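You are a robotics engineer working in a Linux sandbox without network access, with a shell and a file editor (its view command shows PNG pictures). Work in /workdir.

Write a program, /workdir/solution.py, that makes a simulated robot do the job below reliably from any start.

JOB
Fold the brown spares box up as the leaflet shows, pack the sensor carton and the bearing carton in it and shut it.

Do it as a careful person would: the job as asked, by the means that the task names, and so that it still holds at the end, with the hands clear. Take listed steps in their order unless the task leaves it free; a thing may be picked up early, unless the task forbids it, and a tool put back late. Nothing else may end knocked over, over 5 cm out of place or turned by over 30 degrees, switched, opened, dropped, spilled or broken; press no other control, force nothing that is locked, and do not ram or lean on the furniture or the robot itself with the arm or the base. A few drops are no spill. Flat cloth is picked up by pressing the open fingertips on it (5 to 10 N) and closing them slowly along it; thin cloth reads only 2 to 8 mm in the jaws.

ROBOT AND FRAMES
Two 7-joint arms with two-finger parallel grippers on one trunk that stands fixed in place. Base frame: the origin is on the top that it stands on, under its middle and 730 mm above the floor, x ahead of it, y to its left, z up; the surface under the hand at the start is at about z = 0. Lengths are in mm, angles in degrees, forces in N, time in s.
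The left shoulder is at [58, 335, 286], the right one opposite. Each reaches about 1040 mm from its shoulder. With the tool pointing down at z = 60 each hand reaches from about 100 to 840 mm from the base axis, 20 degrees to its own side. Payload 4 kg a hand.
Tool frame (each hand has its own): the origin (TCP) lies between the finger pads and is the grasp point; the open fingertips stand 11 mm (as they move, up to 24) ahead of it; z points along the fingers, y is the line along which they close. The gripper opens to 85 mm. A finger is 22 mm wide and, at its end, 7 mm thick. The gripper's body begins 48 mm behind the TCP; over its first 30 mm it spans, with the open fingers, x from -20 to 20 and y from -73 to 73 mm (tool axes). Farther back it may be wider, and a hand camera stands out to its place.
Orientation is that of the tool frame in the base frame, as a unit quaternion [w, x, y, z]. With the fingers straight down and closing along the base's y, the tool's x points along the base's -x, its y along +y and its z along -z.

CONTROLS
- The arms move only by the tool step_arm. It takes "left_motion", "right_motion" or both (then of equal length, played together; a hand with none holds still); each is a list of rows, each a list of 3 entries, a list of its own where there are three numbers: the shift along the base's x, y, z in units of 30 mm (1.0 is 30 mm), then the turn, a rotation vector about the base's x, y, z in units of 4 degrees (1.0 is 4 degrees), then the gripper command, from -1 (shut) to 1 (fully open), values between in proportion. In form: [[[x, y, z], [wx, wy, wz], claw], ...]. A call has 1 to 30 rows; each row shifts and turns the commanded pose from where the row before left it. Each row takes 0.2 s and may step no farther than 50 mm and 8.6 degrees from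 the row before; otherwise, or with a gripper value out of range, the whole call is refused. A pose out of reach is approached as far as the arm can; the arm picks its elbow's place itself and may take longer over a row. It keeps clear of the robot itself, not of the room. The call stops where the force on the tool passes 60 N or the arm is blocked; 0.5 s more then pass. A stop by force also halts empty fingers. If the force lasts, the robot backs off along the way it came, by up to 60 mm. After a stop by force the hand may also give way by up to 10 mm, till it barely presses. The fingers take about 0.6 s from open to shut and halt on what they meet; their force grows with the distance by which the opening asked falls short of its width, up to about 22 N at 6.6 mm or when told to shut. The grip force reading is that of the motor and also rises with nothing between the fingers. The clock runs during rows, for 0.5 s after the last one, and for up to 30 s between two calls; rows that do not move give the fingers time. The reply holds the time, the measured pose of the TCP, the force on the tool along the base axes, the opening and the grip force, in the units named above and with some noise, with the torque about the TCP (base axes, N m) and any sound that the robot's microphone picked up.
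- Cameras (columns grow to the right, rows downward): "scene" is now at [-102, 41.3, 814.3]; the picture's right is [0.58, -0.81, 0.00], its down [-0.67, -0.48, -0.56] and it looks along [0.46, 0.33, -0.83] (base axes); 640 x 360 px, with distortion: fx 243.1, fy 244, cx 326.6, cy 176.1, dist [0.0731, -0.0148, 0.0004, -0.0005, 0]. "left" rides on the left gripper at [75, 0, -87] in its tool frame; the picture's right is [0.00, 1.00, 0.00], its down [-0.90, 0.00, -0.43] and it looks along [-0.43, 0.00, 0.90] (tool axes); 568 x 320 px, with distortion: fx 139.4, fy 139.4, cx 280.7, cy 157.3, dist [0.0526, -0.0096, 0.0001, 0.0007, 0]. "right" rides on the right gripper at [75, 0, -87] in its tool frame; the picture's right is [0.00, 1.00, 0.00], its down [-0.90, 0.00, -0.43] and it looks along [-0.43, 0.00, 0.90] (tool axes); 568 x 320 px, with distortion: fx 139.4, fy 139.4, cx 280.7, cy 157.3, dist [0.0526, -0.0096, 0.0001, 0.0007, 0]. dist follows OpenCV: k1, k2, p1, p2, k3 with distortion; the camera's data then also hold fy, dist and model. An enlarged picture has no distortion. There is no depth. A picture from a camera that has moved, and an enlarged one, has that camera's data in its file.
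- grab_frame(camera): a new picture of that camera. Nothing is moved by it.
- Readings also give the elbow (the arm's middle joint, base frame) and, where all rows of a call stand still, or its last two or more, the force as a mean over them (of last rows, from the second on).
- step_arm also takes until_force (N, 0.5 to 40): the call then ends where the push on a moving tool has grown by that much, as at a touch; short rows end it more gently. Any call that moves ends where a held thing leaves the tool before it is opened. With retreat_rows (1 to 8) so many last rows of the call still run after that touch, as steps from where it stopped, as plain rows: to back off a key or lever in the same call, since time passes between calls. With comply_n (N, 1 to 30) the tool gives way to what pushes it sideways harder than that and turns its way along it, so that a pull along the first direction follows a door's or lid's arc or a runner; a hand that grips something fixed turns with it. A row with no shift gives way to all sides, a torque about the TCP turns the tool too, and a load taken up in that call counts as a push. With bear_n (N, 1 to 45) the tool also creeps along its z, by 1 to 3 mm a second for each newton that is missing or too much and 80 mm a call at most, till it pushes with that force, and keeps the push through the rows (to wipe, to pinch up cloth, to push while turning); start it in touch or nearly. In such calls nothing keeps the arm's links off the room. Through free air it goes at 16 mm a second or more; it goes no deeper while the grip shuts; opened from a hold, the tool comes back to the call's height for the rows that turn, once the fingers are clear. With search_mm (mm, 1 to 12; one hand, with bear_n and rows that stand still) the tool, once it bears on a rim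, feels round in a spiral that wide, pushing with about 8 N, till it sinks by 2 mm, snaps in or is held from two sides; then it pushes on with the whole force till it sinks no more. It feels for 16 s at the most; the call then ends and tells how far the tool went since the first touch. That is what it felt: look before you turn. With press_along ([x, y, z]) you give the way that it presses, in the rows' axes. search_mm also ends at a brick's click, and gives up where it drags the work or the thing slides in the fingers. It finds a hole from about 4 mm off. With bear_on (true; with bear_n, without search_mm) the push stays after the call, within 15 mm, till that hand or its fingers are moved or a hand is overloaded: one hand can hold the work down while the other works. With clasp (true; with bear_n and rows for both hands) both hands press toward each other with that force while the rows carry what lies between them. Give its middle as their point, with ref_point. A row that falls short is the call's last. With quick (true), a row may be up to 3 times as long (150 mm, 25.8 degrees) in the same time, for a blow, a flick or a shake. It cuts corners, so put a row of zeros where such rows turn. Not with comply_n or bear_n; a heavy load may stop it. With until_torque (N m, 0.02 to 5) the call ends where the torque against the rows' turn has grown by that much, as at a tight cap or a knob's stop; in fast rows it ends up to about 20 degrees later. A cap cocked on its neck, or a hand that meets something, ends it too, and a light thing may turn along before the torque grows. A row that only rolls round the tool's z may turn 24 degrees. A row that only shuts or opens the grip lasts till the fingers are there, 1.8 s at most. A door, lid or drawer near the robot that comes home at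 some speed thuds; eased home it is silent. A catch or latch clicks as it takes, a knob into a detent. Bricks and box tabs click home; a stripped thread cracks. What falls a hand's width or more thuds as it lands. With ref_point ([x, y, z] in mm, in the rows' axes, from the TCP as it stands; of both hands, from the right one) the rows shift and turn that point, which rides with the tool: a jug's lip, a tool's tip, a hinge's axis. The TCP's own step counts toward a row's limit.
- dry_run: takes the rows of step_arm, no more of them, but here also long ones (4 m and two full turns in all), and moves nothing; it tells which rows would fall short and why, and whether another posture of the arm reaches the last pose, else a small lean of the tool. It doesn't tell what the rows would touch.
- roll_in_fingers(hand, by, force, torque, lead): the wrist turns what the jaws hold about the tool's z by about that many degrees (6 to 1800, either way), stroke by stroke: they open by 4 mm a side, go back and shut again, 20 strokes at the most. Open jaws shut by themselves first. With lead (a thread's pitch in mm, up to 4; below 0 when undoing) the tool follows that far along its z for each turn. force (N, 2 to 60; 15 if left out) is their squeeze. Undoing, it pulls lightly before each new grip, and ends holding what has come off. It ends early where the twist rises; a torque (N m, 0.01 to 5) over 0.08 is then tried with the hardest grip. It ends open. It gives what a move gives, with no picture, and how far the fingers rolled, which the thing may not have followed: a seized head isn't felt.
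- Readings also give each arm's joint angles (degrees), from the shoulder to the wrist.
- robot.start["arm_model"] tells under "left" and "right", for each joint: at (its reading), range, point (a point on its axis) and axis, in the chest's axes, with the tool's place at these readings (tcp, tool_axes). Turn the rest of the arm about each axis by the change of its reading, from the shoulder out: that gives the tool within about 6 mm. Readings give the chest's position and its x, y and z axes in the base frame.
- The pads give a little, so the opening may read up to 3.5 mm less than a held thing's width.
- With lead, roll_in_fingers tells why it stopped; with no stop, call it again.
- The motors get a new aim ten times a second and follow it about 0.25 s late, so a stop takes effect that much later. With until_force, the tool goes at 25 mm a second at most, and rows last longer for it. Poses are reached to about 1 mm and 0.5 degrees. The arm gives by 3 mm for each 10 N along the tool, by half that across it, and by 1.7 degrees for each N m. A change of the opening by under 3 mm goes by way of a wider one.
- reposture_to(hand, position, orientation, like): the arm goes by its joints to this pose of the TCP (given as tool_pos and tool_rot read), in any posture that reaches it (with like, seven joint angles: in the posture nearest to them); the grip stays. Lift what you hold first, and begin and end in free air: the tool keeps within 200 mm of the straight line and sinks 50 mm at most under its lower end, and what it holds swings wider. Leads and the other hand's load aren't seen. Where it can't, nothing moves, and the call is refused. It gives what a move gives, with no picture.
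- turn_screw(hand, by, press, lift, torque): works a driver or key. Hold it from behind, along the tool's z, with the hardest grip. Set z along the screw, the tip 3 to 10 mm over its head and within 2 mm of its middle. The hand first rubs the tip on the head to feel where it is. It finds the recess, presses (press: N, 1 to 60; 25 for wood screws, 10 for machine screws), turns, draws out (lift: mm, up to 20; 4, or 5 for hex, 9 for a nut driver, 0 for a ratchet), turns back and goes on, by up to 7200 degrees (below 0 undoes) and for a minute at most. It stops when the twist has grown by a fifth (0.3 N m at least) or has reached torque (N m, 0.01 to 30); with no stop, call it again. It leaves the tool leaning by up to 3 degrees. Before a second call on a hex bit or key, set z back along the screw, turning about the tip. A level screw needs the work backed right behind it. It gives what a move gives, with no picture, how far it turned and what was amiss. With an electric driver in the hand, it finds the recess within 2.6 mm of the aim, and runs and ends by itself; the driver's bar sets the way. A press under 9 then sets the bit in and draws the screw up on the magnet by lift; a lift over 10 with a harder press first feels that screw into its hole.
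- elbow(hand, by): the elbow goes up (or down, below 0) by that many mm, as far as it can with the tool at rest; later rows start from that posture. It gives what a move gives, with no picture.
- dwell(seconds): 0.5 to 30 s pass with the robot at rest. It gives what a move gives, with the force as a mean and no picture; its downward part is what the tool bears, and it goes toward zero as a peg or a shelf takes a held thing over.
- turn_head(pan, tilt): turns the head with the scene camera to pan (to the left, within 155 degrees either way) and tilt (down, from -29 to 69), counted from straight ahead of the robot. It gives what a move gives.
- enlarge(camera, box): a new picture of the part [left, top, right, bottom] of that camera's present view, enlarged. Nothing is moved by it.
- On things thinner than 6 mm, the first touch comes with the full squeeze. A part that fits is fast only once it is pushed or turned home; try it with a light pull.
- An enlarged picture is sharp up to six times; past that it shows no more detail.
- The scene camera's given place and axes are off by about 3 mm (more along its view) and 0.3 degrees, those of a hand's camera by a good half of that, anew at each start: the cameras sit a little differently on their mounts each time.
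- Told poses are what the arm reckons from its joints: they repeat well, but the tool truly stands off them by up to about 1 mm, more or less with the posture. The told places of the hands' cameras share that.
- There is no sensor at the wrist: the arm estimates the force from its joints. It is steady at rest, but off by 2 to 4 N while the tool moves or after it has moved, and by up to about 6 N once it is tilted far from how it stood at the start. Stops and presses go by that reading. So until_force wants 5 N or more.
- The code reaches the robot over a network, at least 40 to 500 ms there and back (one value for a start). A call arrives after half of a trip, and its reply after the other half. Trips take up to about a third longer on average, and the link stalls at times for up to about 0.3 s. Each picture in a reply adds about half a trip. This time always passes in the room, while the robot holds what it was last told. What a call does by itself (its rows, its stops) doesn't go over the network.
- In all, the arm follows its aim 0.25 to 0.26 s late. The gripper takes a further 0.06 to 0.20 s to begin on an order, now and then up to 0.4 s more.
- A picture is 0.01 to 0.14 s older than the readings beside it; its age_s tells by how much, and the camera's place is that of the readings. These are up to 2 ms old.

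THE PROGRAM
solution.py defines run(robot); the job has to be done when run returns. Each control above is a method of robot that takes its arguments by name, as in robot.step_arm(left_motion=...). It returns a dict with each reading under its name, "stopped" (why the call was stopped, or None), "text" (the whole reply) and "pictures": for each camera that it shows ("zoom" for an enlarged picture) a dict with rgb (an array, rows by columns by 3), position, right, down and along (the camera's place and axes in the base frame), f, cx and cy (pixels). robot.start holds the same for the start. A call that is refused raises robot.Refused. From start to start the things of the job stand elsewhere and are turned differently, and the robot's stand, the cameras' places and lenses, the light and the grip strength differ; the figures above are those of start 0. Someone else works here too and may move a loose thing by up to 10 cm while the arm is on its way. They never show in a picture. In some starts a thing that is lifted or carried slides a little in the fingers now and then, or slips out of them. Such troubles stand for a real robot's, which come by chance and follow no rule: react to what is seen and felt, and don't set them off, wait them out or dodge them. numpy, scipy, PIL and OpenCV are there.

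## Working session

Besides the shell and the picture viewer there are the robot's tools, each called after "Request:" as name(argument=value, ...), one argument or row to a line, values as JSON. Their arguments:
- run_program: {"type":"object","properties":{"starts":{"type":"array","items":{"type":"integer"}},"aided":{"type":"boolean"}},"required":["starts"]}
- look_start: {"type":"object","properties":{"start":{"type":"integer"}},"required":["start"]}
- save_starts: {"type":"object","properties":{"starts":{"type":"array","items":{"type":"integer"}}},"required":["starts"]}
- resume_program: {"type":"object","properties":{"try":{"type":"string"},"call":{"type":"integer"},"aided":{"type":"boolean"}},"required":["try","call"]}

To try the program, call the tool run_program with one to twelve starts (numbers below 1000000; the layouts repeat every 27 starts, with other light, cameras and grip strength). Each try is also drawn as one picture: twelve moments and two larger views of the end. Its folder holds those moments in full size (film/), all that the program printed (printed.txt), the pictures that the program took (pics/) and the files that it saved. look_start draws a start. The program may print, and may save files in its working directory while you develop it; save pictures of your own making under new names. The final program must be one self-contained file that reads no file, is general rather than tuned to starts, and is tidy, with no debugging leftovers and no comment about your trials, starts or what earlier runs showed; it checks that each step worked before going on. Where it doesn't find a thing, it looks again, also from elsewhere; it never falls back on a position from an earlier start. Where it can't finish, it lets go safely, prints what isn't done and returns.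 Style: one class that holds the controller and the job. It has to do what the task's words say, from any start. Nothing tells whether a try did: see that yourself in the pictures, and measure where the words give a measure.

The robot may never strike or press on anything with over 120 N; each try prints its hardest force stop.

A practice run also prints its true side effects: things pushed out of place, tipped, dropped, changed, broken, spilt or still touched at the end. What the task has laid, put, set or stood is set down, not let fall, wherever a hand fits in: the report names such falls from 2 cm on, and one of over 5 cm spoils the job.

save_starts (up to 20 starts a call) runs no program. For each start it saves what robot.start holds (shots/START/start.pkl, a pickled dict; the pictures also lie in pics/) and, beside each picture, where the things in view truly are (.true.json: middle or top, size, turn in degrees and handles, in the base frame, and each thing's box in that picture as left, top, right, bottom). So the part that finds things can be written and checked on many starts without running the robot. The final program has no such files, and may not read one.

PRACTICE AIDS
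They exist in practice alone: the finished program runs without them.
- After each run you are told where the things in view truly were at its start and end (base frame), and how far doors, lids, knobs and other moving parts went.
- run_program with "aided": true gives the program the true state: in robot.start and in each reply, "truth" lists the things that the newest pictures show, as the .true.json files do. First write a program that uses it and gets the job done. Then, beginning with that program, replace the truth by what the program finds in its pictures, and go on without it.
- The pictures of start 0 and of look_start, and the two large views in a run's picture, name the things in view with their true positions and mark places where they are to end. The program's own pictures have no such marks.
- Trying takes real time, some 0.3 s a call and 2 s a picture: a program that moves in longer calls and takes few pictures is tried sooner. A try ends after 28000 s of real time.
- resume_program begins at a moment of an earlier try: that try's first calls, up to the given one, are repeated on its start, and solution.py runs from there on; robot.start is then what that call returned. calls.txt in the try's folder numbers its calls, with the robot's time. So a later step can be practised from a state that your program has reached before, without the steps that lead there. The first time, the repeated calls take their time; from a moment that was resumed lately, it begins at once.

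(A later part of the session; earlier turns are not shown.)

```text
truly, parts that move: brown spares box left front ear turns from 90 (shut) to 0 (open) degrees: -0 at the start, -74.1 to 141.9 on the way, 89.6 at the end; brown spares box inner wall turns from 90 (shut) to 0 (open) degrees: 0 at the start, -1.3 to 108.8 on the way, 90.6 at the end; brown spares box wall top turns from 90 (shut) to 0 (open) degrees: -0 at the start, -1.5 to 98.7 on the way, 88.6 at the end; brown spares box front wall turns from 90 (shut) to 0 (open) degrees: -0 at the start, -0.1 to 90.7 on the way, 89.4 at the end; brown spares box left side turns from 90 (shut) to 0 (open) degrees: 0 at the start, 0 to 159.4 on the way, 90.1 at the end; brown spares box right side turns from 90 (shut) to 0 (open) degrees: 0 at the start, 0 to 160 on the way, 90.6 at the end; brown spares box right back ear turns from 90 (shut) to 0 (open) degrees: 0 at the start, -75.8 to 150.9 on the way, 89.4 at the end; brown spares box right front ear turns from 90 (shut) to 0 (open) degrees: -0 at the start, -75.8 to 137.3 on the way, 89.6 at the end
The box is folded, packed and shut.

start 146: the program ran to its end; ended at 641 s after 347 calls; force stops 0; side effects: none; picture: runs/069_start146/film.png
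truly, at the start (base frame, mm): brown spares box middle [320.0, 314.0, 2.0], turned 85.0 degrees; sensor carton middle [229.0, 518.0, 10.0], turned 53.0 degrees; brown spares box inside top [319.0, 315.0, 3.0], turned 85.0 degrees; bearing carton middle [396.0, 543.0, 10.0], turned 164.0 degrees; brown spares box right front ear middle [422.0, 416.0, 2.0], turned to -0.0 degrees (shut 90.0, open 0.0); brown spares box left front ear middle [402.0, 197.0, 2.0], turned to -0.0 degrees (shut 90.0, open 0.0); brown spares box right side middle [330.0, 424.0, 2.0], turned to 0.0 degrees (shut 90.0, open 0.0); brown spares box left side middle [310.0, 205.0, 2.0], turned to 0.0 degrees (shut 90.0, open 0.0); orange t-shirt middle [265.0, -202.0, 13.0], its own corners (two of the hem, then the upper outer ends) [[434.0, -37.0, 16.0], [442.0, -377.0, 8.0], [223.0, -330.0, 1.0], [125.0, -14.0, 5.0]], the middle of its top edge [162.0, -294.0, 2.0], 55% lying open; brown spares box left back ear middle [221.0, 213.0, 2.0], turned to 0.0 degrees (shut 90.0, open 0.0); brown spares box right back ear middle [241.0, 432.0, 2.0], turned to 0.0 degrees (shut 90.0, open 0.0); brown spares box wall top middle [437.0, 304.0, 2.0], turned to -0.0 degrees (shut 90.0, open 0.0); brown spares box front wall middle [410.0, 306.0, 2.0], turned to -0.0 degrees (shut 90.0, open 0.0); brown spares box inner wall middle [463.0, 301.0, 2.0], turned to -0.0 degrees (shut 90.0, open 0.0); blue plug middle [199.0, 685.0, 6.0], turned -90.0 degrees
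truly, at the end (base frame, mm): brown spares box middle [392.0, 258.0, 2.0], turned 106.0 degrees; sensor carton middle [414.0, 263.0, 13.0], turned 105.0 degrees; brown spares box inside top [390.0, 258.0, 3.0], turned 106.0 degrees; bearing carton middle [365.0, 249.0, 13.0], turned 105.0 degrees; brown spares box right lid wing middle [366.0, 334.0, 30.0], turned to 94.6 degrees (shut 90.0, open 0.0); brown spares box right side middle [368.0, 341.0, 25.0], turned to 90.0 degrees (shut 90.0, open 0.0); brown spares box right back ear middle [314.0, 299.0, 25.0], turned to 89.4 degrees (shut 90.0, open 0.0); brown spares box lid middle [385.0, 256.0, 48.0], turned to 93.5 degrees (shut 90.0, open 0.0); brown spares box back wall middle [326.0, 240.0, 25.0], turned to 87.4 degrees (shut 90.0, open 0.0); brown spares box wall top middle [453.0, 275.0, 49.0], turned to 90.3 degrees (shut 90.0, open 0.0); brown spares box lid flap middle [445.0, 273.0, 27.0], turned to 86.1 degrees (shut 90.0, open 0.0); brown spares box inner wall middle [449.0, 274.0, 25.0], turned to 88.8 degrees (shut 90.0, open 0.0); brown spares box front wall middle [456.0, 276.0, 25.0], turned to 89.4 degrees (shut 90.0, open 0.0); brown spares box left lid wing middle [409.0, 180.0, 30.0], turned to 96.4 degrees (shut 90.0, open 0.0); brown spares box left side middle [415.0, 175.0, 25.0], turned to 89.4 degrees (shut 90.0, open 0.0); brown spares box left back ear middle [347.0, 183.0, 25.0], turned to 89.4 degrees (shut 90.0, open 0.0)
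truly, parts that move: brown spares box right front ear turns from 90 (shut) to 0 (open) degrees: -0 at the start, -75.2 to 142.4 on the way, 89.6 at the end; brown spares box left front ear turns from 90 (shut) to 0 (open) degrees: -0 at the start, -73.1 to 143.7 on the way, 89.6 at the end; brown spares box right side turns from 90 (shut) to 0 (open) degrees: 0 at the start, 0 to 159.8 on the way, 90 at the end; brown spares box left side turns from 90 (shut) to 0 (open) degrees: 0 at the start, 0 to 159.1 on the way, 89.4 at the end; brown spares box left back ear turns from 90 (shut) to 0 (open) degrees: 0 at the start, -73.1 to 141.5 on the way, 89.4 at the end; brown spares box right back ear turns from 90 (shut) to 0 (open) degrees: 0 at the start, -75.1 to 149.5 on the way, 89.4 at the end; brown spares box wall top turns from 90 (shut) to 0 (open) degrees: -0 at the start, -0.1 to 98.4 on the way, 90.3 at the end; brown spares box front wall turns from 90 (shut) to 0 (open) degrees: -0 at the start, -0 to 90.7 on the way, 89.4 at the end
The box is folded, packed and shut.
```

View /workdir/runs/069_start142/film.png

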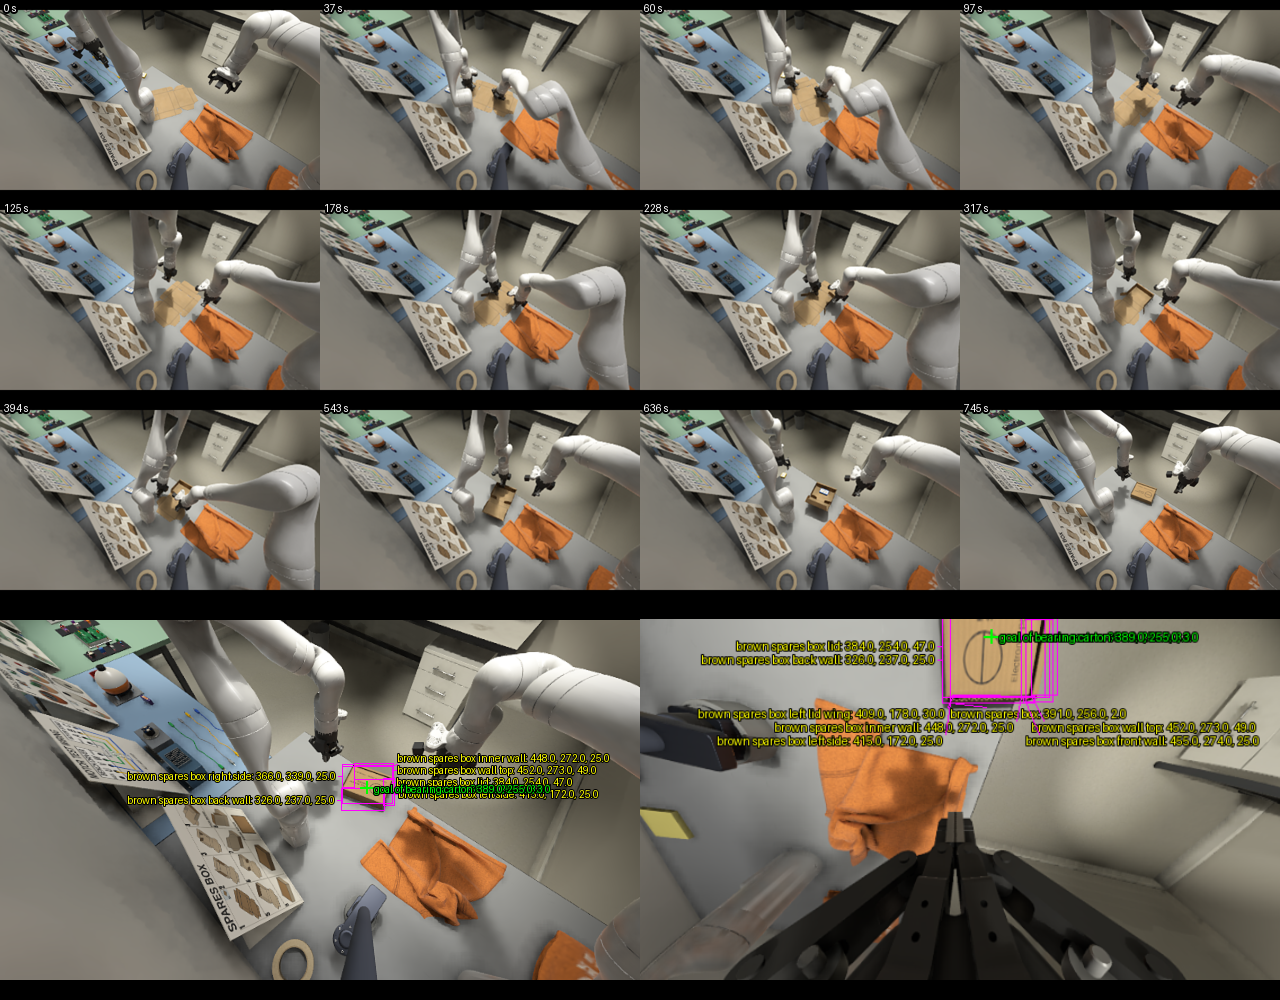

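Request:
run_program(
  starts=[147,148,149,150,151,152,153,154,155,156,157,158],
)

```text
start 147: the program ran to its end; ended at 676 s after 362 calls; force stops 0; side effects: none; picture: runs/070_start147/film.png
truly, at the start (base frame, mm): brown spares box middle [245.0, 293.0, 2.0], turned 53.0 degrees; sensor carton middle [373.0, 486.0, 10.0], turned -22.0 degrees; brown spares box inside top [244.0, 294.0, 3.0], turned 53.0 degrees; bearing carton middle [224.0, 504.0, 10.0], turned 115.0 degrees; brown spares box inner wall middle [360.0, 206.0, 2.0], turned to 0.0 degrees (shut 90.0, open 0.0); brown spares box left front ear middle [253.0, 149.0, 2.0], turned to -0.0 degrees (shut 90.0, open 0.0); brown spares box wall top middle [339.0, 222.0, 2.0], turned to -0.0 degrees (shut 90.0, open 0.0); brown spares box front wall middle [317.0, 238.0, 2.0], turned to -0.0 degrees (shut 90.0, open 0.0); brown spares box right front ear middle [386.0, 324.0, 2.0], turned to -0.0 degrees (shut 90.0, open 0.0); brown spares box right side middle [312.0, 380.0, 2.0], turned to 0.0 degrees (shut 90.0, open 0.0); brown spares box right back ear middle [240.0, 434.0, 2.0], turned to 0.0 degrees (shut 90.0, open 0.0); brown spares box left side middle [179.0, 205.0, 2.0], turned to 0.0 degrees (shut 90.0, open 0.0); orange t-shirt middle [265.0, -202.0, 13.0], its own corners (two of the hem, then the upper outer ends) [[434.0, -37.0, 16.0], [442.0, -377.0, 8.0], [223.0, -330.0, 1.0], [125.0, -14.0, 5.0]], the middle of its top edge [162.0, -294.0, 2.0], 55% lying open; brown spares box right lid wing middle [164.0, 480.0, 2.0], turned to 0.0 degrees (shut 90.0, open 0.0)
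truly, at the end (base frame, mm): brown spares box middle [391.0, 257.0, 2.0], turned 105.0 degrees; sensor carton middle [414.0, 262.0, 13.0], turned -76.0 degrees; brown spares box inside top [389.0, 257.0, 3.0], turned 105.0 degrees; bearing carton middle [363.0, 250.0, 13.0], turned 105.0 degrees; brown spares box right lid wing middle [366.0, 334.0, 30.0], turned to 94.5 degrees (shut 90.0, open 0.0); brown spares box right side middle [368.0, 341.0, 25.0], turned to 90.0 degrees (shut 90.0, open 0.0); brown spares box right back ear middle [314.0, 299.0, 25.0], turned to 89.4 degrees (shut 90.0, open 0.0); brown spares box lid middle [384.0, 256.0, 47.0], turned to 93.6 degrees (shut 90.0, open 0.0); brown spares box back wall middle [325.0, 240.0, 25.0], turned to 87.4 degrees (shut 90.0, open 0.0); brown spares box wall top middle [452.0, 274.0, 49.0], turned to 90.0 degrees (shut 90.0, open 0.0); brown spares box lid flap middle [444.0, 272.0, 27.0], turned to 86.1 degrees (shut 90.0, open 0.0); brown spares box inner wall middle [448.0, 273.0, 25.0], turned to 89.1 degrees (shut 90.0, open 0.0); brown spares box front wall middle [455.0, 275.0, 25.0], turned to 89.4 degrees (shut 90.0, open 0.0); brown spares box left lid wing middle [407.0, 179.0, 30.0], turned to 96.7 degrees (shut 90.0, open 0.0); brown spares box left side middle [413.0, 174.0, 25.0], turned to 89.4 degrees (shut 90.0, open 0.0); brown spares box left back ear middle [345.0, 183.0, 25.0], turned to 89.4 degrees (shut 90.0, open 0.0)
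truly, parts that move: brown spares box inner wall turns from 90 (shut) to 0 (open) degrees: 0 at the start, -0.3 to 109.6 on the way, 89.1 at the end; brown spares box left front ear turns from 90 (shut) to 0 (open) degrees: -0 at the start, -73.7 to 147.8 on the way, 89.6 at the end; brown spares box wall top turns from 90 (shut) to 0 (open) degrees: -0 at the start, -0.4 to 98.4 on the way, 90 at the end; brown spares box front wall turns from 90 (shut) to 0 (open) degrees: -0 at the start, -0.1 to 90.6 on the way, 89.4 at the end; brown spares box right front ear turns from 90 (shut) to 0 (open) degrees: -0 at the start, -76 to 142.6 on the way, 89.6 at the end; brown spares box right side turns from 90 (shut) to 0 (open) degrees: 0 at the start, 0 to 160 on the way, 90 at the end; brown spares box right back ear turns from 90 (shut) to 0 (open) degrees: 0 at the start, -76 to 149.5 on the way, 89.4 at the end; brown spares box left side turns from 90 (shut) to 0 (open) degrees: 0 at the start, 0 to 159.3 on the way, 89.4 at the end
The box is folded, packed and shut.

start 148: the program ran to its end; ended at 647 s after 337 calls; force stops 0; side effects: none; picture: runs/070_start148/film.png
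truly, at the start (base frame, mm): brown spares box middle [341.0, 329.0, 2.0], turned 73.0 degrees; sensor carton middle [368.0, 504.0, 10.0], turned -68.0 degrees; brown spares box inside top [340.0, 329.0, 3.0], turned 73.0 degrees; bearing carton middle [264.0, 516.0, 10.0], turned 160.0 degrees; brown spares box left front ear middle [397.0, 196.0, 2.0], turned to -0.0 degrees (shut 90.0, open 0.0); brown spares box right side middle [374.0, 434.0, 2.0], turned to -0.0 degrees (shut 90.0, open 0.0); brown spares box right front ear middle [462.0, 406.0, 2.0], turned to -0.0 degrees (shut 90.0, open 0.0); brown spares box left side middle [309.0, 224.0, 2.0], turned to 0.0 degrees (shut 90.0, open 0.0); brown spares box right back ear middle [289.0, 461.0, 2.0], turned to 0.0 degrees (shut 90.0, open 0.0); brown spares box front wall middle [428.0, 302.0, 2.0], turned to -0.0 degrees (shut 90.0, open 0.0); brown spares box wall top middle [453.0, 294.0, 2.0], turned to -0.0 degrees (shut 90.0, open 0.0); brown spares box left back ear middle [223.0, 251.0, 2.0], turned to 0.0 degrees (shut 90.0, open 0.0); brown spares box back wall middle [255.0, 356.0, 2.0], turned to -0.0 degrees (shut 90.0, open 0.0); brown spares box inner wall middle [479.0, 286.0, 2.0], turned to -0.0 degrees (shut 90.0, open 0.0); brown spares box right lid wing middle [201.0, 477.0, 2.0], turned to 0.0 degrees (shut 90.0, open 0.0); orange t-shirt middle [265.0, -202.0, 13.0], its own corners (two of the hem, then the upper outer ends) [[434.0, -37.0, 16.0], [442.0, -377.0, 8.0], [223.0, -330.0, 1.0], [125.0, -14.0, 5.0]], the middle of its top edge [162.0, -294.0, 2.0], 55% lying open
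truly, at the end (base frame, mm): brown spares box middle [395.0, 255.0, 2.0], turned 105.0 degrees; sensor carton middle [418.0, 260.0, 13.0], turned -75.0 degrees; brown spares box inside top [393.0, 254.0, 3.0], turned 105.0 degrees; bearing carton middle [367.0, 247.0, 13.0], turned 104.0 degrees; brown spares box right lid wing middle [369.0, 331.0, 29.0], turned to 94.7 degrees (shut 90.0, open 0.0); brown spares box right side middle [372.0, 338.0, 25.0], turned to 90.4 degrees (shut 90.0, open 0.0); brown spares box right back ear middle [318.0, 296.0, 25.0], turned to 89.4 degrees (shut 90.0, open 0.0); brown spares box lid middle [388.0, 253.0, 47.0], turned to 94.1 degrees (shut 90.0, open 0.0); brown spares box back wall middle [330.0, 237.0, 25.0], turned to 87.4 degrees (shut 90.0, open 0.0); brown spares box wall top middle [456.0, 271.0, 49.0], turned to 88.0 degrees (shut 90.0, open 0.0); brown spares box inner wall middle [453.0, 270.0, 26.0], turned to 91.1 degrees (shut 90.0, open 0.0); brown spares box front wall middle [460.0, 272.0, 25.0], turned to 89.4 degrees (shut 90.0, open 0.0); brown spares box left lid wing middle [412.0, 176.0, 29.0], turned to 96.6 degrees (shut 90.0, open 0.0); brown spares box left side middle [418.0, 171.0, 25.0], turned to 89.7 degrees (shut 90.0, open 0.0); brown spares box left back ear middle [350.0, 180.0, 25.0], turned to 89.4 degrees (shut 90.0, open 0.0); blue plug middle [199.0, 685.0, 6.0], turned -90.0 degrees
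truly, parts that move: brown spares box left front ear turns from 90 (shut) to 0 (open) degrees: -0 at the start, -74.2 to 151.8 on the way, 89.6 at the end; brown spares box right side turns from 90 (shut) to 0 (open) degrees: -0 at the start, -0 to 159.8 on the way, 90.4 at the end; brown spares box right front ear turns from 90 (shut) to 0 (open) degrees: -0 at the start, -75.3 to 142.8 on the way, 89.6 at the end; brown spares box left side turns from 90 (shut) to 0 (open) degrees: 0 at the start, 0 to 159.5 on the way, 89.7 at the end; brown spares box right back ear turns from 90 (shut) to 0 (open) degrees: 0 at the start, -75.2 to 155.2 on the way, 89.4 at the end; brown spares box front wall turns from 90 (shut) to 0 (open) degrees: -0 at the start, -0 to 90.6 on the way, 89.4 at the end; brown spares box wall top turns from 90 (shut) to 0 (open) degrees: -0 at the start, -0.2 to 98.5 on the way, 88 at the end; brown spares box left back ear turns from 90 (shut) to 0 (open) degrees: 0 at the start, -74.1 to 145.9 on the way, 89.4 at the end
The box is folded, packed and shut.

start 149: the program ran to its end; ended at 731 s after 368 calls; force stops 0; side effects: none; picture: runs/070_start149/film.png
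truly, at the start (base frame, mm): brown spares box middle [289.0, 302.0, 2.0], turned 69.0 degrees; sensor carton middle [373.0, 486.0, 10.0], turned 73.0 degrees; brown spares box inside top [287.0, 303.0, 3.0], turned 69.0 degrees; bearing carton middle [228.0, 516.0, 10.0], turned -27.0 degrees; brown spares box left front ear middle [337.0, 167.0, 2.0], turned to -0.0 degrees (shut 90.0, open 0.0); brown spares box right side middle [328.0, 405.0, 2.0], turned to 0.0 degrees (shut 90.0, open 0.0); brown spares box right front ear middle [414.0, 373.0, 2.0], turned to -0.0 degrees (shut 90.0, open 0.0); orange t-shirt middle [265.0, -202.0, 13.0], its own corners (two of the hem, then the upper outer ends) [[434.0, -37.0, 16.0], [442.0, -377.0, 8.0], [223.0, -330.0, 1.0], [125.0, -14.0, 5.0]], the middle of its top edge [162.0, -294.0, 2.0], 55% lying open; brown spares box right back ear middle [244.0, 437.0, 2.0], turned to 0.0 degrees (shut 90.0, open 0.0); brown spares box left side middle [250.0, 199.0, 2.0], turned to 0.0 degrees (shut 90.0, open 0.0); brown spares box inner wall middle [424.0, 252.0, 2.0], turned to 0.0 degrees (shut 90.0, open 0.0); blue plug middle [199.0, 685.0, 6.0], turned -90.0 degrees; brown spares box wall top middle [399.0, 261.0, 2.0], turned to -0.0 degrees (shut 90.0, open 0.0); brown spares box front wall middle [374.0, 271.0, 2.0], turned to -0.0 degrees (shut 90.0, open 0.0); brown spares box right lid wing middle [157.0, 458.0, 2.0], turned to 0.0 degrees (shut 90.0, open 0.0); yellow plug middle [154.0, 695.0, 6.0], turned -90.0 degrees
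truly, at the end (base frame, mm): brown spares box middle [387.0, 258.0, 2.0], turned 105.0 degrees; sensor carton middle [410.0, 263.0, 13.0], turned 104.0 degrees; brown spares box inside top [386.0, 258.0, 3.0], turned 105.0 degrees; bearing carton middle [360.0, 249.0, 13.0], turned -76.0 degrees; brown spares box right lid wing middle [362.0, 335.0, 31.0], turned to 94.5 degrees (shut 90.0, open 0.0); brown spares box right side middle [364.0, 341.0, 25.0], turned to 90.2 degrees (shut 90.0, open 0.0); brown spares box right back ear middle [310.0, 299.0, 25.0], turned to 89.4 degrees (shut 90.0, open 0.0); brown spares box lid middle [380.0, 256.0, 48.0], turned to 93.0 degrees (shut 90.0, open 0.0); brown spares box back wall middle [322.0, 240.0, 25.0], turned to 87.4 degrees (shut 90.0, open 0.0); brown spares box wall top middle [448.0, 275.0, 49.0], turned to 88.9 degrees (shut 90.0, open 0.0); brown spares box lid flap middle [440.0, 273.0, 29.0], turned to 86.6 degrees (shut 90.0, open 0.0); brown spares box inner wall middle [445.0, 274.0, 26.0], turned to 90.2 degrees (shut 90.0, open 0.0); brown spares box front wall middle [452.0, 276.0, 25.0], turned to 89.4 degrees (shut 90.0, open 0.0); brown spares box left lid wing middle [404.0, 180.0, 31.0], turned to 96.8 degrees (shut 90.0, open 0.0); brown spares box left side middle [410.0, 174.0, 25.0], turned to 89.2 degrees (shut 90.0, open 0.0); brown spares box left back ear middle [342.0, 183.0, 25.0], turned to 89.4 degrees (shut 90.0, open 0.0)
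truly, parts that move: brown spares box left front ear turns from 90 (shut) to 0 (open) degrees: -0 at the start, -72.8 to 144.6 on the way, 89.6 at the end; brown spares box right side turns from 90 (shut) to 0 (open) degrees: 0 at the start, 0 to 159.9 on the way, 90.2 at the end; brown spares box right front ear turns from 90 (shut) to 0 (open) degrees: -0 at the start, -75.5 to 141.5 on the way, 89.6 at the end; brown spares box right back ear turns from 90 (shut) to 0 (open) degrees: 0 at the start, -75.5 to 149.1 on the way, 89.4 at the end; brown spares box left side turns from 90 (shut) to 0 (open) degrees: 0 at the start, 0 to 159 on the way, 89.2 at the end; brown spares box inner wall turns from 90 (shut) to 0 (open) degrees: 0 at the start, -0.8 to 104.3 on the way, 90.2 at the end; brown spares box wall top turns from 90 (shut) to 0 (open) degrees: -0 at the start, -1 to 98 on the way, 88.9 at the end; brown spares box front wall turns from 90 (shut) to 0 (open) degrees: -0 at the start, -0.1 to 90.6 on the way, 89.4 at the end
The box is folded, packed and shut.

start 150: the program ran to its end; ended at 14 s after 6 calls; force stops 0; side effects: none; picture: runs/070_start150/film.png
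truly, at the start (base frame, mm): brown spares box middle [353.0, 336.0, 2.0], turned -157.0 degrees; sensor carton middle [363.0, 630.0, 10.0], turned 30.0 degrees; brown spares box inside top [354.0, 335.0, 3.0], turned -157.0 degrees; bearing carton middle [222.0, 619.0, 10.0], turned -157.0 degrees; yellow plug middle [204.0, 845.0, 6.0], turned -90.0 degrees; blue plug middle [249.0, 835.0, 6.0], turned -90.0 degrees; grey plug middle [159.0, 832.0, 6.0], turned 90.0 degrees; orange t-shirt middle [315.0, -52.0, 13.0], its own corners (two of the hem, then the upper outer ends) [[484.0, 114.0, 16.0], [492.0, -227.0, 8.0], [273.0, -180.0, 1.0], [175.0, 136.0, 5.0]], the middle of its top edge [212.0, -144.0, 2.0], 55% lying open; brown spares box lid flap middle [452.0, 100.0, 4.0], turned to -0.0 degrees (shut 90.0, open 0.0); brown spares box right lid wing middle [330.0, 133.0, 3.0], turned to 0.0 degrees (shut 90.0, open 0.0); green plug middle [114.0, 841.0, 6.0], turned -90.0 degrees; brown spares box lid middle [421.0, 175.0, 3.0], turned to 0.3 degrees (shut 90.0, open 0.0); brown spares box right back ear middle [286.0, 211.0, 2.0], turned to -0.0 degrees (shut 90.0, open 0.0); brown spares box back wall middle [388.0, 253.0, 2.0], turned to 0.5 degrees (shut 90.0, open 0.0); brown spares box left lid wing middle [514.0, 210.0, 3.0], turned to -0.0 degrees (shut 90.0, open 0.0); brown spares box left back ear middle [489.0, 296.0, 2.0], turned to -0.0 degrees (shut 90.0, open 0.0)
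truly, at the end (base frame, mm): brown spares box middle [353.0, 336.0, 2.0], turned -157.0 degrees; sensor carton middle [363.0, 630.0, 10.0], turned 30.0 degrees; brown spares box inside top [354.0, 335.0, 3.0], turned -157.0 degrees; bearing carton middle [222.0, 619.0, 10.0], turned -157.0 degrees; brown spares box right lid wing middle [330.0, 133.0, 3.0], turned to 0.0 degrees (shut 90.0, open 0.0); brown spares box inner wall middle [298.0, 469.0, 2.0], turned to 0.0 degrees (shut 90.0, open 0.0); brown spares box wall top middle [308.0, 444.0, 2.0], turned to 0.0 degrees (shut 90.0, open 0.0); brown spares box front wall middle [318.0, 420.0, 2.0], turned to -0.0 degrees (shut 90.0, open 0.0); brown spares box right back ear middle [286.0, 211.0, 2.0], turned to -0.0 degrees (shut 90.0, open 0.0)
truly, parts that move: brown spares box lid flap turns from 90 (shut) to 0 (open) degrees: -0 at the start, -0 to -0 on the way, -0 at the end; brown spares box right lid wing turns from 90 (shut) to 0 (open) degrees: 0 at the start, 0 to 0 on the way, 0 at the end; brown spares box lid turns from 90 (shut) to 0 (open) degrees: 0.3 at the start, 0.3 to 0.3 on the way, 0.3 at the end; brown spares box right back ear turns from 90 (shut) to 0 (open) degrees: -0 at the start, -0 to -0 on the way, -0 at the end; brown spares box back wall turns from 90 (shut) to 0 (open) degrees: 0.5 at the start, 0.5 to 0.5 on the way, 0.5 at the end; brown spares box left lid wing turns from 90 (shut) to 0 (open) degrees: -0 at the start, -0 to -0 on the way, -0 at the end; brown spares box left back ear turns from 90 (shut) to 0 (open) degrees: -0 at the start, -0 to -0 on the way, -0 at the end; brown spares box inner wall turns from 90 (shut) to 0 (open) degrees: 0 at the start, 0 to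 0 on the way, 0 at the end
Stopped: something lies over the blank and would be dragged along. Not done: lay the blank straight, fold the sides up, fold the front ears in, roll the front wall in, fold the back ears in, crease the wings and the flap, raise the back wall, pack the sensor carton, pack the bearing carton, shut the lid.

start 151: the program ran to its end; ended at 729 s after 343 calls; force stops 0; side effects: none; picture: runs/070_start151/film.png
truly, at the start (base frame, mm): brown spares box middle [274.0, 430.0, 2.0], turned 97.0 degrees; sensor carton middle [383.0, 605.0, 10.0], turned 125.0 degrees; brown spares box inside top [273.0, 430.0, 3.0], turned 97.0 degrees; bearing carton middle [154.0, 602.0, 10.0], turned -9.0 degrees; orange t-shirt middle [265.0, -102.0, 13.0], its own corners (two of the hem, then the upper outer ends) [[434.0, 64.0, 16.0], [442.0, -277.0, 8.0], [223.0, -230.0, 1.0], [125.0, 86.0, 5.0]], the middle of its top edge [162.0, -194.0, 2.0], 55% lying open; grey plug middle [109.0, 782.0, 6.0], turned 90.0 degrees; green plug middle [64.0, 791.0, 6.0], turned -90.0 degrees; yellow plug middle [154.0, 795.0, 6.0], turned -90.0 degrees; brown spares box right lid wing middle [86.0, 509.0, 2.0], turned to 0.0 degrees (shut 90.0, open 0.0); blue plug middle [199.0, 785.0, 6.0], turned -90.0 degrees; brown spares box right back ear middle [173.0, 529.0, 2.0], turned to 0.0 degrees (shut 90.0, open 0.0); brown spares box left front ear middle [379.0, 332.0, 2.0], turned to -0.0 degrees (shut 90.0, open 0.0); brown spares box right side middle [262.0, 540.0, 2.0], turned to 0.0 degrees (shut 90.0, open 0.0); brown spares box left side middle [287.0, 321.0, 2.0], turned to 0.0 degrees (shut 90.0, open 0.0); box leaflet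 middle [-131.0, 404.0, 133.0], turned 89.0 degrees; brown spares box lid middle [100.0, 410.0, 2.0], turned to -0.0 degrees (shut 90.0, open 0.0)
truly, at the end (base frame, mm): brown spares box middle [390.0, 256.0, 2.0], turned 106.0 degrees; sensor carton middle [412.0, 262.0, 13.0], turned 105.0 degrees; brown spares box inside top [388.0, 256.0, 3.0], turned 106.0 degrees; bearing carton middle [365.0, 248.0, 13.0], turned -76.0 degrees; brown spares box right lid wing middle [364.0, 332.0, 29.0], turned to 94.7 degrees (shut 90.0, open 0.0); brown spares box right side middle [367.0, 339.0, 25.0], turned to 90.8 degrees (shut 90.0, open 0.0); brown spares box right back ear middle [313.0, 296.0, 25.0], turned to 89.4 degrees (shut 90.0, open 0.0); brown spares box lid middle [383.0, 254.0, 47.0], turned to 93.9 degrees (shut 90.0, open 0.0); brown spares box back wall middle [325.0, 238.0, 25.0], turned to 87.4 degrees (shut 90.0, open 0.0); brown spares box wall top middle [451.0, 273.0, 49.0], turned to 88.5 degrees (shut 90.0, open 0.0); brown spares box lid flap middle [443.0, 271.0, 26.0], turned to 85.7 degrees (shut 90.0, open 0.0); brown spares box inner wall middle [448.0, 272.0, 26.0], turned to 90.7 degrees (shut 90.0, open 0.0); brown spares box front wall middle [454.0, 274.0, 25.0], turned to 89.4 degrees (shut 90.0, open 0.0); brown spares box left lid wing middle [407.0, 178.0, 30.0], turned to 96.8 degrees (shut 90.0, open 0.0); brown spares box left side middle [413.0, 173.0, 25.0], turned to 89.7 degrees (shut 90.0, open 0.0); brown spares box left back ear middle [345.0, 181.0, 25.0], turned to 89.4 degrees (shut 90.0, open 0.0)
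truly, parts that move: brown spares box right lid wing turns from 90 (shut) to 0 (open) degrees: 0 at the start, 0 to 161.4 on the way, 94.7 at the end; brown spares box right back ear turns from 90 (shut) to 0 (open) degrees: 0 at the start, -76 to 154.5 on the way, 89.4 at the end; brown spares box left front ear turns from 90 (shut) to 0 (open) degrees: -0 at the start, -73.1 to 140.6 on the way, 89.6 at the end; brown spares box right side turns from 90 (shut) to 0 (open) degrees: 0 at the start, 0 to 160 on the way, 90.8 at the end; brown spares box left side turns from 90 (shut) to 0 (open) degrees: 0 at the start, -0.1 to 159.1 on the way, 89.7 at the end; brown spares box lid turns from 90 (shut) to 0 (open) degrees: -0 at the start, -1.7 to 93.9 on the way, 93.9 at the end; brown spares box front wall turns from 90 (shut) to 0 (open) degrees: -0 at the start, -0 to 90.7 on the way, 89.4 at the end; brown spares box right front ear turns from 90 (shut) to 0 (open) degrees: -0 at the start, -76.1 to 141.2 on the way, 89.6 at the end
The box is folded, packed and shut.

start 152: the program ran to its end; ended at 631 s after 345 calls; force stops 0; side effects: none; picture: runs/070_start152/film.png
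truly, at the start (base frame, mm): brown spares box middle [236.0, 316.0, 2.0], turned 129.0 degrees; sensor carton middle [392.0, 507.0, 10.0], turned 113.0 degrees; brown spares box inside top [235.0, 315.0, 3.0], turned 129.0 degrees; bearing carton middle [184.0, 515.0, 10.0], turned 55.0 degrees; green plug middle [64.0, 691.0, 6.0], turned -90.0 degrees; grey plug middle [109.0, 682.0, 6.0], turned 90.0 degrees; yellow plug middle [154.0, 695.0, 6.0], turned -90.0 degrees; blue plug middle [199.0, 685.0, 6.0], turned -90.0 degrees; brown spares box left back ear middle [235.0, 174.0, 2.0], turned to 0.0 degrees (shut 90.0, open 0.0); orange t-shirt middle [265.0, -202.0, 13.0], its own corners (two of the hem, then the upper outer ends) [[434.0, -37.0, 16.0], [442.0, -377.0, 8.0], [223.0, -330.0, 1.0], [125.0, -14.0, 5.0]], the middle of its top edge [162.0, -294.0, 2.0], 55% lying open; wiring chart middle [-195.0, 885.0, 133.0], turned 90.0 degrees; brown spares box left side middle [305.0, 231.0, 2.0], turned to 0.0 degrees (shut 90.0, open 0.0); brown spares box left lid wing middle [160.0, 127.0, 2.0], turned to 0.0 degrees (shut 90.0, open 0.0); brown spares box right front ear middle [239.0, 460.0, 2.0], turned to -0.0 degrees (shut 90.0, open 0.0); brown spares box right side middle [167.0, 402.0, 2.0], turned to 0.0 degrees (shut 90.0, open 0.0); brown spares box left front ear middle [377.0, 289.0, 2.0], turned to -0.0 degrees (shut 90.0, open 0.0)
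truly, at the end (base frame, mm): brown spares box middle [390.0, 258.0, 2.0], turned 106.0 degrees; sensor carton middle [412.0, 263.0, 13.0], turned 105.0 degrees; brown spares box inside top [389.0, 257.0, 3.0], turned 106.0 degrees; bearing carton middle [364.0, 249.0, 13.0], turned 105.0 degrees; brown spares box right lid wing middle [364.0, 334.0, 31.0], turned to 94.3 degrees (shut 90.0, open 0.0); brown spares box right side middle [367.0, 341.0, 25.0], turned to 90.2 degrees (shut 90.0, open 0.0); brown spares box right back ear middle [313.0, 298.0, 25.0], turned to 89.4 degrees (shut 90.0, open 0.0); brown spares box lid middle [383.0, 256.0, 48.0], turned to 92.7 degrees (shut 90.0, open 0.0); brown spares box back wall middle [325.0, 239.0, 25.0], turned to 87.3 degrees (shut 90.0, open 0.0); brown spares box wall top middle [451.0, 275.0, 49.0], turned to 87.8 degrees (shut 90.0, open 0.0); brown spares box lid flap middle [443.0, 273.0, 29.0], turned to 86.9 degrees (shut 90.0, open 0.0); brown spares box inner wall middle [448.0, 274.0, 26.0], turned to 91.4 degrees (shut 90.0, open 0.0); brown spares box front wall middle [455.0, 276.0, 25.0], turned to 89.4 degrees (shut 90.0, open 0.0); brown spares box left lid wing middle [408.0, 180.0, 31.0], turned to 96.6 degrees (shut 90.0, open 0.0); brown spares box left side middle [414.0, 174.0, 25.0], turned to 89.2 degrees (shut 90.0, open 0.0); brown spares box left back ear middle [346.0, 182.0, 25.0], turned to 89.4 degrees (shut 90.0, open 0.0)
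truly, parts that move: brown spares box left back ear turns from 90 (shut) to 0 (open) degrees: 0 at the start, -73.1 to 142.6 on the way, 89.4 at the end; brown spares box left side turns from 90 (shut) to 0 (open) degrees: 0 at the start, 0 to 159.1 on the way, 89.2 at the end; brown spares box left lid wing turns from 90 (shut) to 0 (open) degrees: 0 at the start, 0 to 172 on the way, 96.6 at the end; brown spares box right front ear turns from 90 (shut) to 0 (open) degrees: -0 at the start, -75.5 to 143.5 on the way, 89.6 at the end; brown spares box right side turns from 90 (shut) to 0 (open) degrees: 0 at the start, 0 to 159.9 on the way, 90.2 at the end; brown spares box left front ear turns from 90 (shut) to 0 (open) degrees: -0 at the start, -73.1 to 141.3 on the way, 89.6 at the end; brown spares box inner wall turns from 90 (shut) to 0 (open) degrees: 0 at the start, -0.7 to 108.8 on the way, 91.4 at the end; brown spares box wall top turns from 90 (shut) to 0 (open) degrees: -0 at the start, -0.2 to 98.6 on the way, 87.8 at the end
The box is folded, packed and shut.

start 153: the program ran to its end; ended at 787 s after 374 calls; force stops 0; side effects: none; picture: runs/070_start153/film.png
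truly, at the start (base frame, mm): brown spares box middle [233.0, 321.0, 2.0], turned -140.0 degrees; sensor carton middle [351.0, 516.0, 10.0], turned -11.0 degrees; brown spares box inside top [234.0, 320.0, 3.0], turned -140.0 degrees; bearing carton middle [177.0, 593.0, 10.0], turned 30.0 degrees; brown spares box lid flap middle [398.0, 126.0, 2.0], turned to 0.0 degrees (shut 90.0, open 0.0); brown spares box right lid wing middle [272.0, 121.0, 2.0], turned to 0.0 degrees (shut 90.0, open 0.0); brown spares box lid middle [346.0, 187.0, 2.0], turned to -0.0 degrees (shut 90.0, open 0.0); orange t-shirt middle [265.0, -102.0, 13.0], its own corners (two of the hem, then the upper outer ends) [[434.0, 64.0, 16.0], [442.0, -277.0, 8.0], [223.0, -230.0, 1.0], [125.0, 86.0, 5.0]], the middle of its top edge [162.0, -194.0, 2.0], 55% lying open; brown spares box left lid wing middle [424.0, 249.0, 2.0], turned to 0.0 degrees (shut 90.0, open 0.0); brown spares box right back ear middle [207.0, 181.0, 2.0], turned to 0.0 degrees (shut 90.0, open 0.0); brown spares box back wall middle [291.0, 252.0, 2.0], turned to -0.0 degrees (shut 90.0, open 0.0); blue plug middle [199.0, 785.0, 6.0], turned -90.0 degrees; grey plug middle [109.0, 782.0, 6.0], turned 90.0 degrees; yellow plug middle [154.0, 795.0, 6.0], turned -90.0 degrees; green plug middle [64.0, 791.0, 6.0], turned -90.0 degrees; brown spares box left back ear middle [375.0, 323.0, 2.0], turned to 0.0 degrees (shut 90.0, open 0.0)
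truly, at the end (base frame, mm): brown spares box middle [393.0, 259.0, 2.0], turned 106.0 degrees; sensor carton middle [417.0, 264.0, 13.0], turned -75.0 degrees; brown spares box inside top [391.0, 259.0, 3.0], turned 106.0 degrees; bearing carton middle [367.0, 249.0, 13.0], turned -75.0 degrees; brown spares box right lid wing middle [367.0, 335.0, 31.0], turned to 94.6 degrees (shut 90.0, open 0.0); brown spares box right side middle [369.0, 342.0, 25.0], turned to 90.6 degrees (shut 90.0, open 0.0); brown spares box right back ear middle [316.0, 299.0, 25.0], turned to 89.4 degrees (shut 90.0, open 0.0); brown spares box lid middle [386.0, 257.0, 48.0], turned to 93.0 degrees (shut 90.0, open 0.0); brown spares box back wall middle [328.0, 240.0, 25.0], turned to 87.4 degrees (shut 90.0, open 0.0); brown spares box wall top middle [454.0, 277.0, 49.0], turned to 86.9 degrees (shut 90.0, open 0.0); brown spares box lid flap middle [446.0, 274.0, 29.0], turned to 86.6 degrees (shut 90.0, open 0.0); brown spares box inner wall middle [450.0, 276.0, 26.0], turned to 92.2 degrees (shut 90.0, open 0.0); brown spares box front wall middle [457.0, 278.0, 25.0], turned to 89.4 degrees (shut 90.0, open 0.0); brown spares box left lid wing middle [411.0, 181.0, 31.0], turned to 96.1 degrees (shut 90.0, open 0.0); brown spares box left side middle [417.0, 176.0, 25.0], turned to 89.2 degrees (shut 90.0, open 0.0); brown spares box left back ear middle [349.0, 184.0, 25.0], turned to 89.4 degrees (shut 90.0, open 0.0)
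truly, parts that move: brown spares box lid flap turns from 90 (shut) to 0 (open) degrees: 0 at the start, 0 to 110.3 on the way, 86.6 at the end; brown spares box right lid wing turns from 90 (shut) to 0 (open) degrees: 0 at the start, 0 to 161.6 on the way, 94.6 at the end; brown spares box lid turns from 90 (shut) to 0 (open) degrees: -0 at the start, -1.7 to 93 on the way, 93 at the end; brown spares box left lid wing turns from 90 (shut) to 0 (open) degrees: 0 at the start, 0 to 172 on the way, 96.1 at the end; brown spares box right back ear turns from 90 (shut) to 0 (open) degrees: 0 at the start, -76.7 to 151 on the way, 89.4 at the end; brown spares box back wall turns from 90 (shut) to 0 (open) degrees: -0 at the start, -0.2 to 90.6 on the way, 87.4 at the end; brown spares box left back ear turns from 90 (shut) to 0 (open) degrees: 0 at the start, -73.6 to 142.6 on the way, 89.4 at the end; brown spares box left front ear turns from 90 (shut) to 0 (open) degrees: -0 at the start, -73.6 to 142.8 on the way, 89.6 at the end
The box is folded, packed and shut.

start 154: the program ran to its end; ended at 704 s after 350 calls; force stops 0; side effects: none; picture: runs/070_start154/film.png
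truly, at the start (base frame, mm): brown spares box middle [216.0, 183.0, 2.0], turned 103.0 degrees; sensor carton middle [346.0, 400.0, 10.0], turned -75.0 degrees; brown spares box inside top [214.0, 182.0, 3.0], turned 103.0 degrees; bearing carton middle [209.0, 412.0, 10.0], turned -56.0 degrees; brown spares box left front ear middle [331.0, 97.0, 2.0], turned to -0.0 degrees (shut 90.0, open 0.0); brown spares box left side middle [241.0, 75.0, 2.0], turned to 0.0 degrees (shut 90.0, open 0.0); brown spares box wall top middle [330.0, 209.0, 2.0], turned to -0.0 degrees (shut 90.0, open 0.0); brown spares box inner wall middle [355.0, 216.0, 2.0], turned to 0.0 degrees (shut 90.0, open 0.0); brown spares box front wall middle [303.0, 203.0, 2.0], turned to -0.0 degrees (shut 90.0, open 0.0); brown spares box left back ear middle [153.0, 55.0, 2.0], turned to 0.0 degrees (shut 90.0, open 0.0); blue plug middle [199.0, 585.0, 6.0], turned -90.0 degrees; brown spares box back wall middle [128.0, 162.0, 2.0], turned to -0.0 degrees (shut 90.0, open 0.0); brown spares box right front ear middle [280.0, 311.0, 2.0], turned to -0.0 degrees (shut 90.0, open 0.0); yellow plug middle [154.0, 595.0, 6.0], turned -90.0 degrees; brown spares box left lid wing middle [65.0, 45.0, 2.0], turned to 0.0 degrees (shut 90.0, open 0.0); brown spares box right side middle [190.0, 290.0, 2.0], turned to 0.0 degrees (shut 90.0, open 0.0)
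truly, at the end (base frame, mm): brown spares box middle [391.0, 259.0, 2.0], turned 105.0 degrees; sensor carton middle [414.0, 261.0, 13.0], turned -76.0 degrees; brown spares box inside top [389.0, 258.0, 3.0], turned 105.0 degrees; bearing carton middle [364.0, 249.0, 13.0], turned -76.0 degrees; brown spares box right lid wing middle [366.0, 336.0, 31.0], turned to 94.2 degrees (shut 90.0, open 0.0); brown spares box right side middle [368.0, 342.0, 25.0], turned to 90.7 degrees (shut 90.0, open 0.0); brown spares box right back ear middle [314.0, 300.0, 25.0], turned to 89.4 degrees (shut 90.0, open 0.0); brown spares box lid middle [384.0, 257.0, 48.0], turned to 92.7 degrees (shut 90.0, open 0.0); brown spares box back wall middle [325.0, 241.0, 25.0], turned to 87.3 degrees (shut 90.0, open 0.0); brown spares box wall top middle [452.0, 275.0, 49.0], turned to 85.7 degrees (shut 90.0, open 0.0); brown spares box lid flap middle [444.0, 273.0, 29.0], turned to 86.9 degrees (shut 90.0, open 0.0); brown spares box inner wall middle [448.0, 274.0, 26.0], turned to 93.4 degrees (shut 90.0, open 0.0); brown spares box front wall middle [455.0, 276.0, 25.0], turned to 89.4 degrees (shut 90.0, open 0.0); brown spares box left lid wing middle [407.0, 180.0, 31.0], turned to 96.4 degrees (shut 90.0, open 0.0); brown spares box left side middle [413.0, 175.0, 25.0], turned to 89.2 degrees (shut 90.0, open 0.0); brown spares box left back ear middle [345.0, 184.0, 25.0], turned to 89.4 degrees (shut 90.0, open 0.0)
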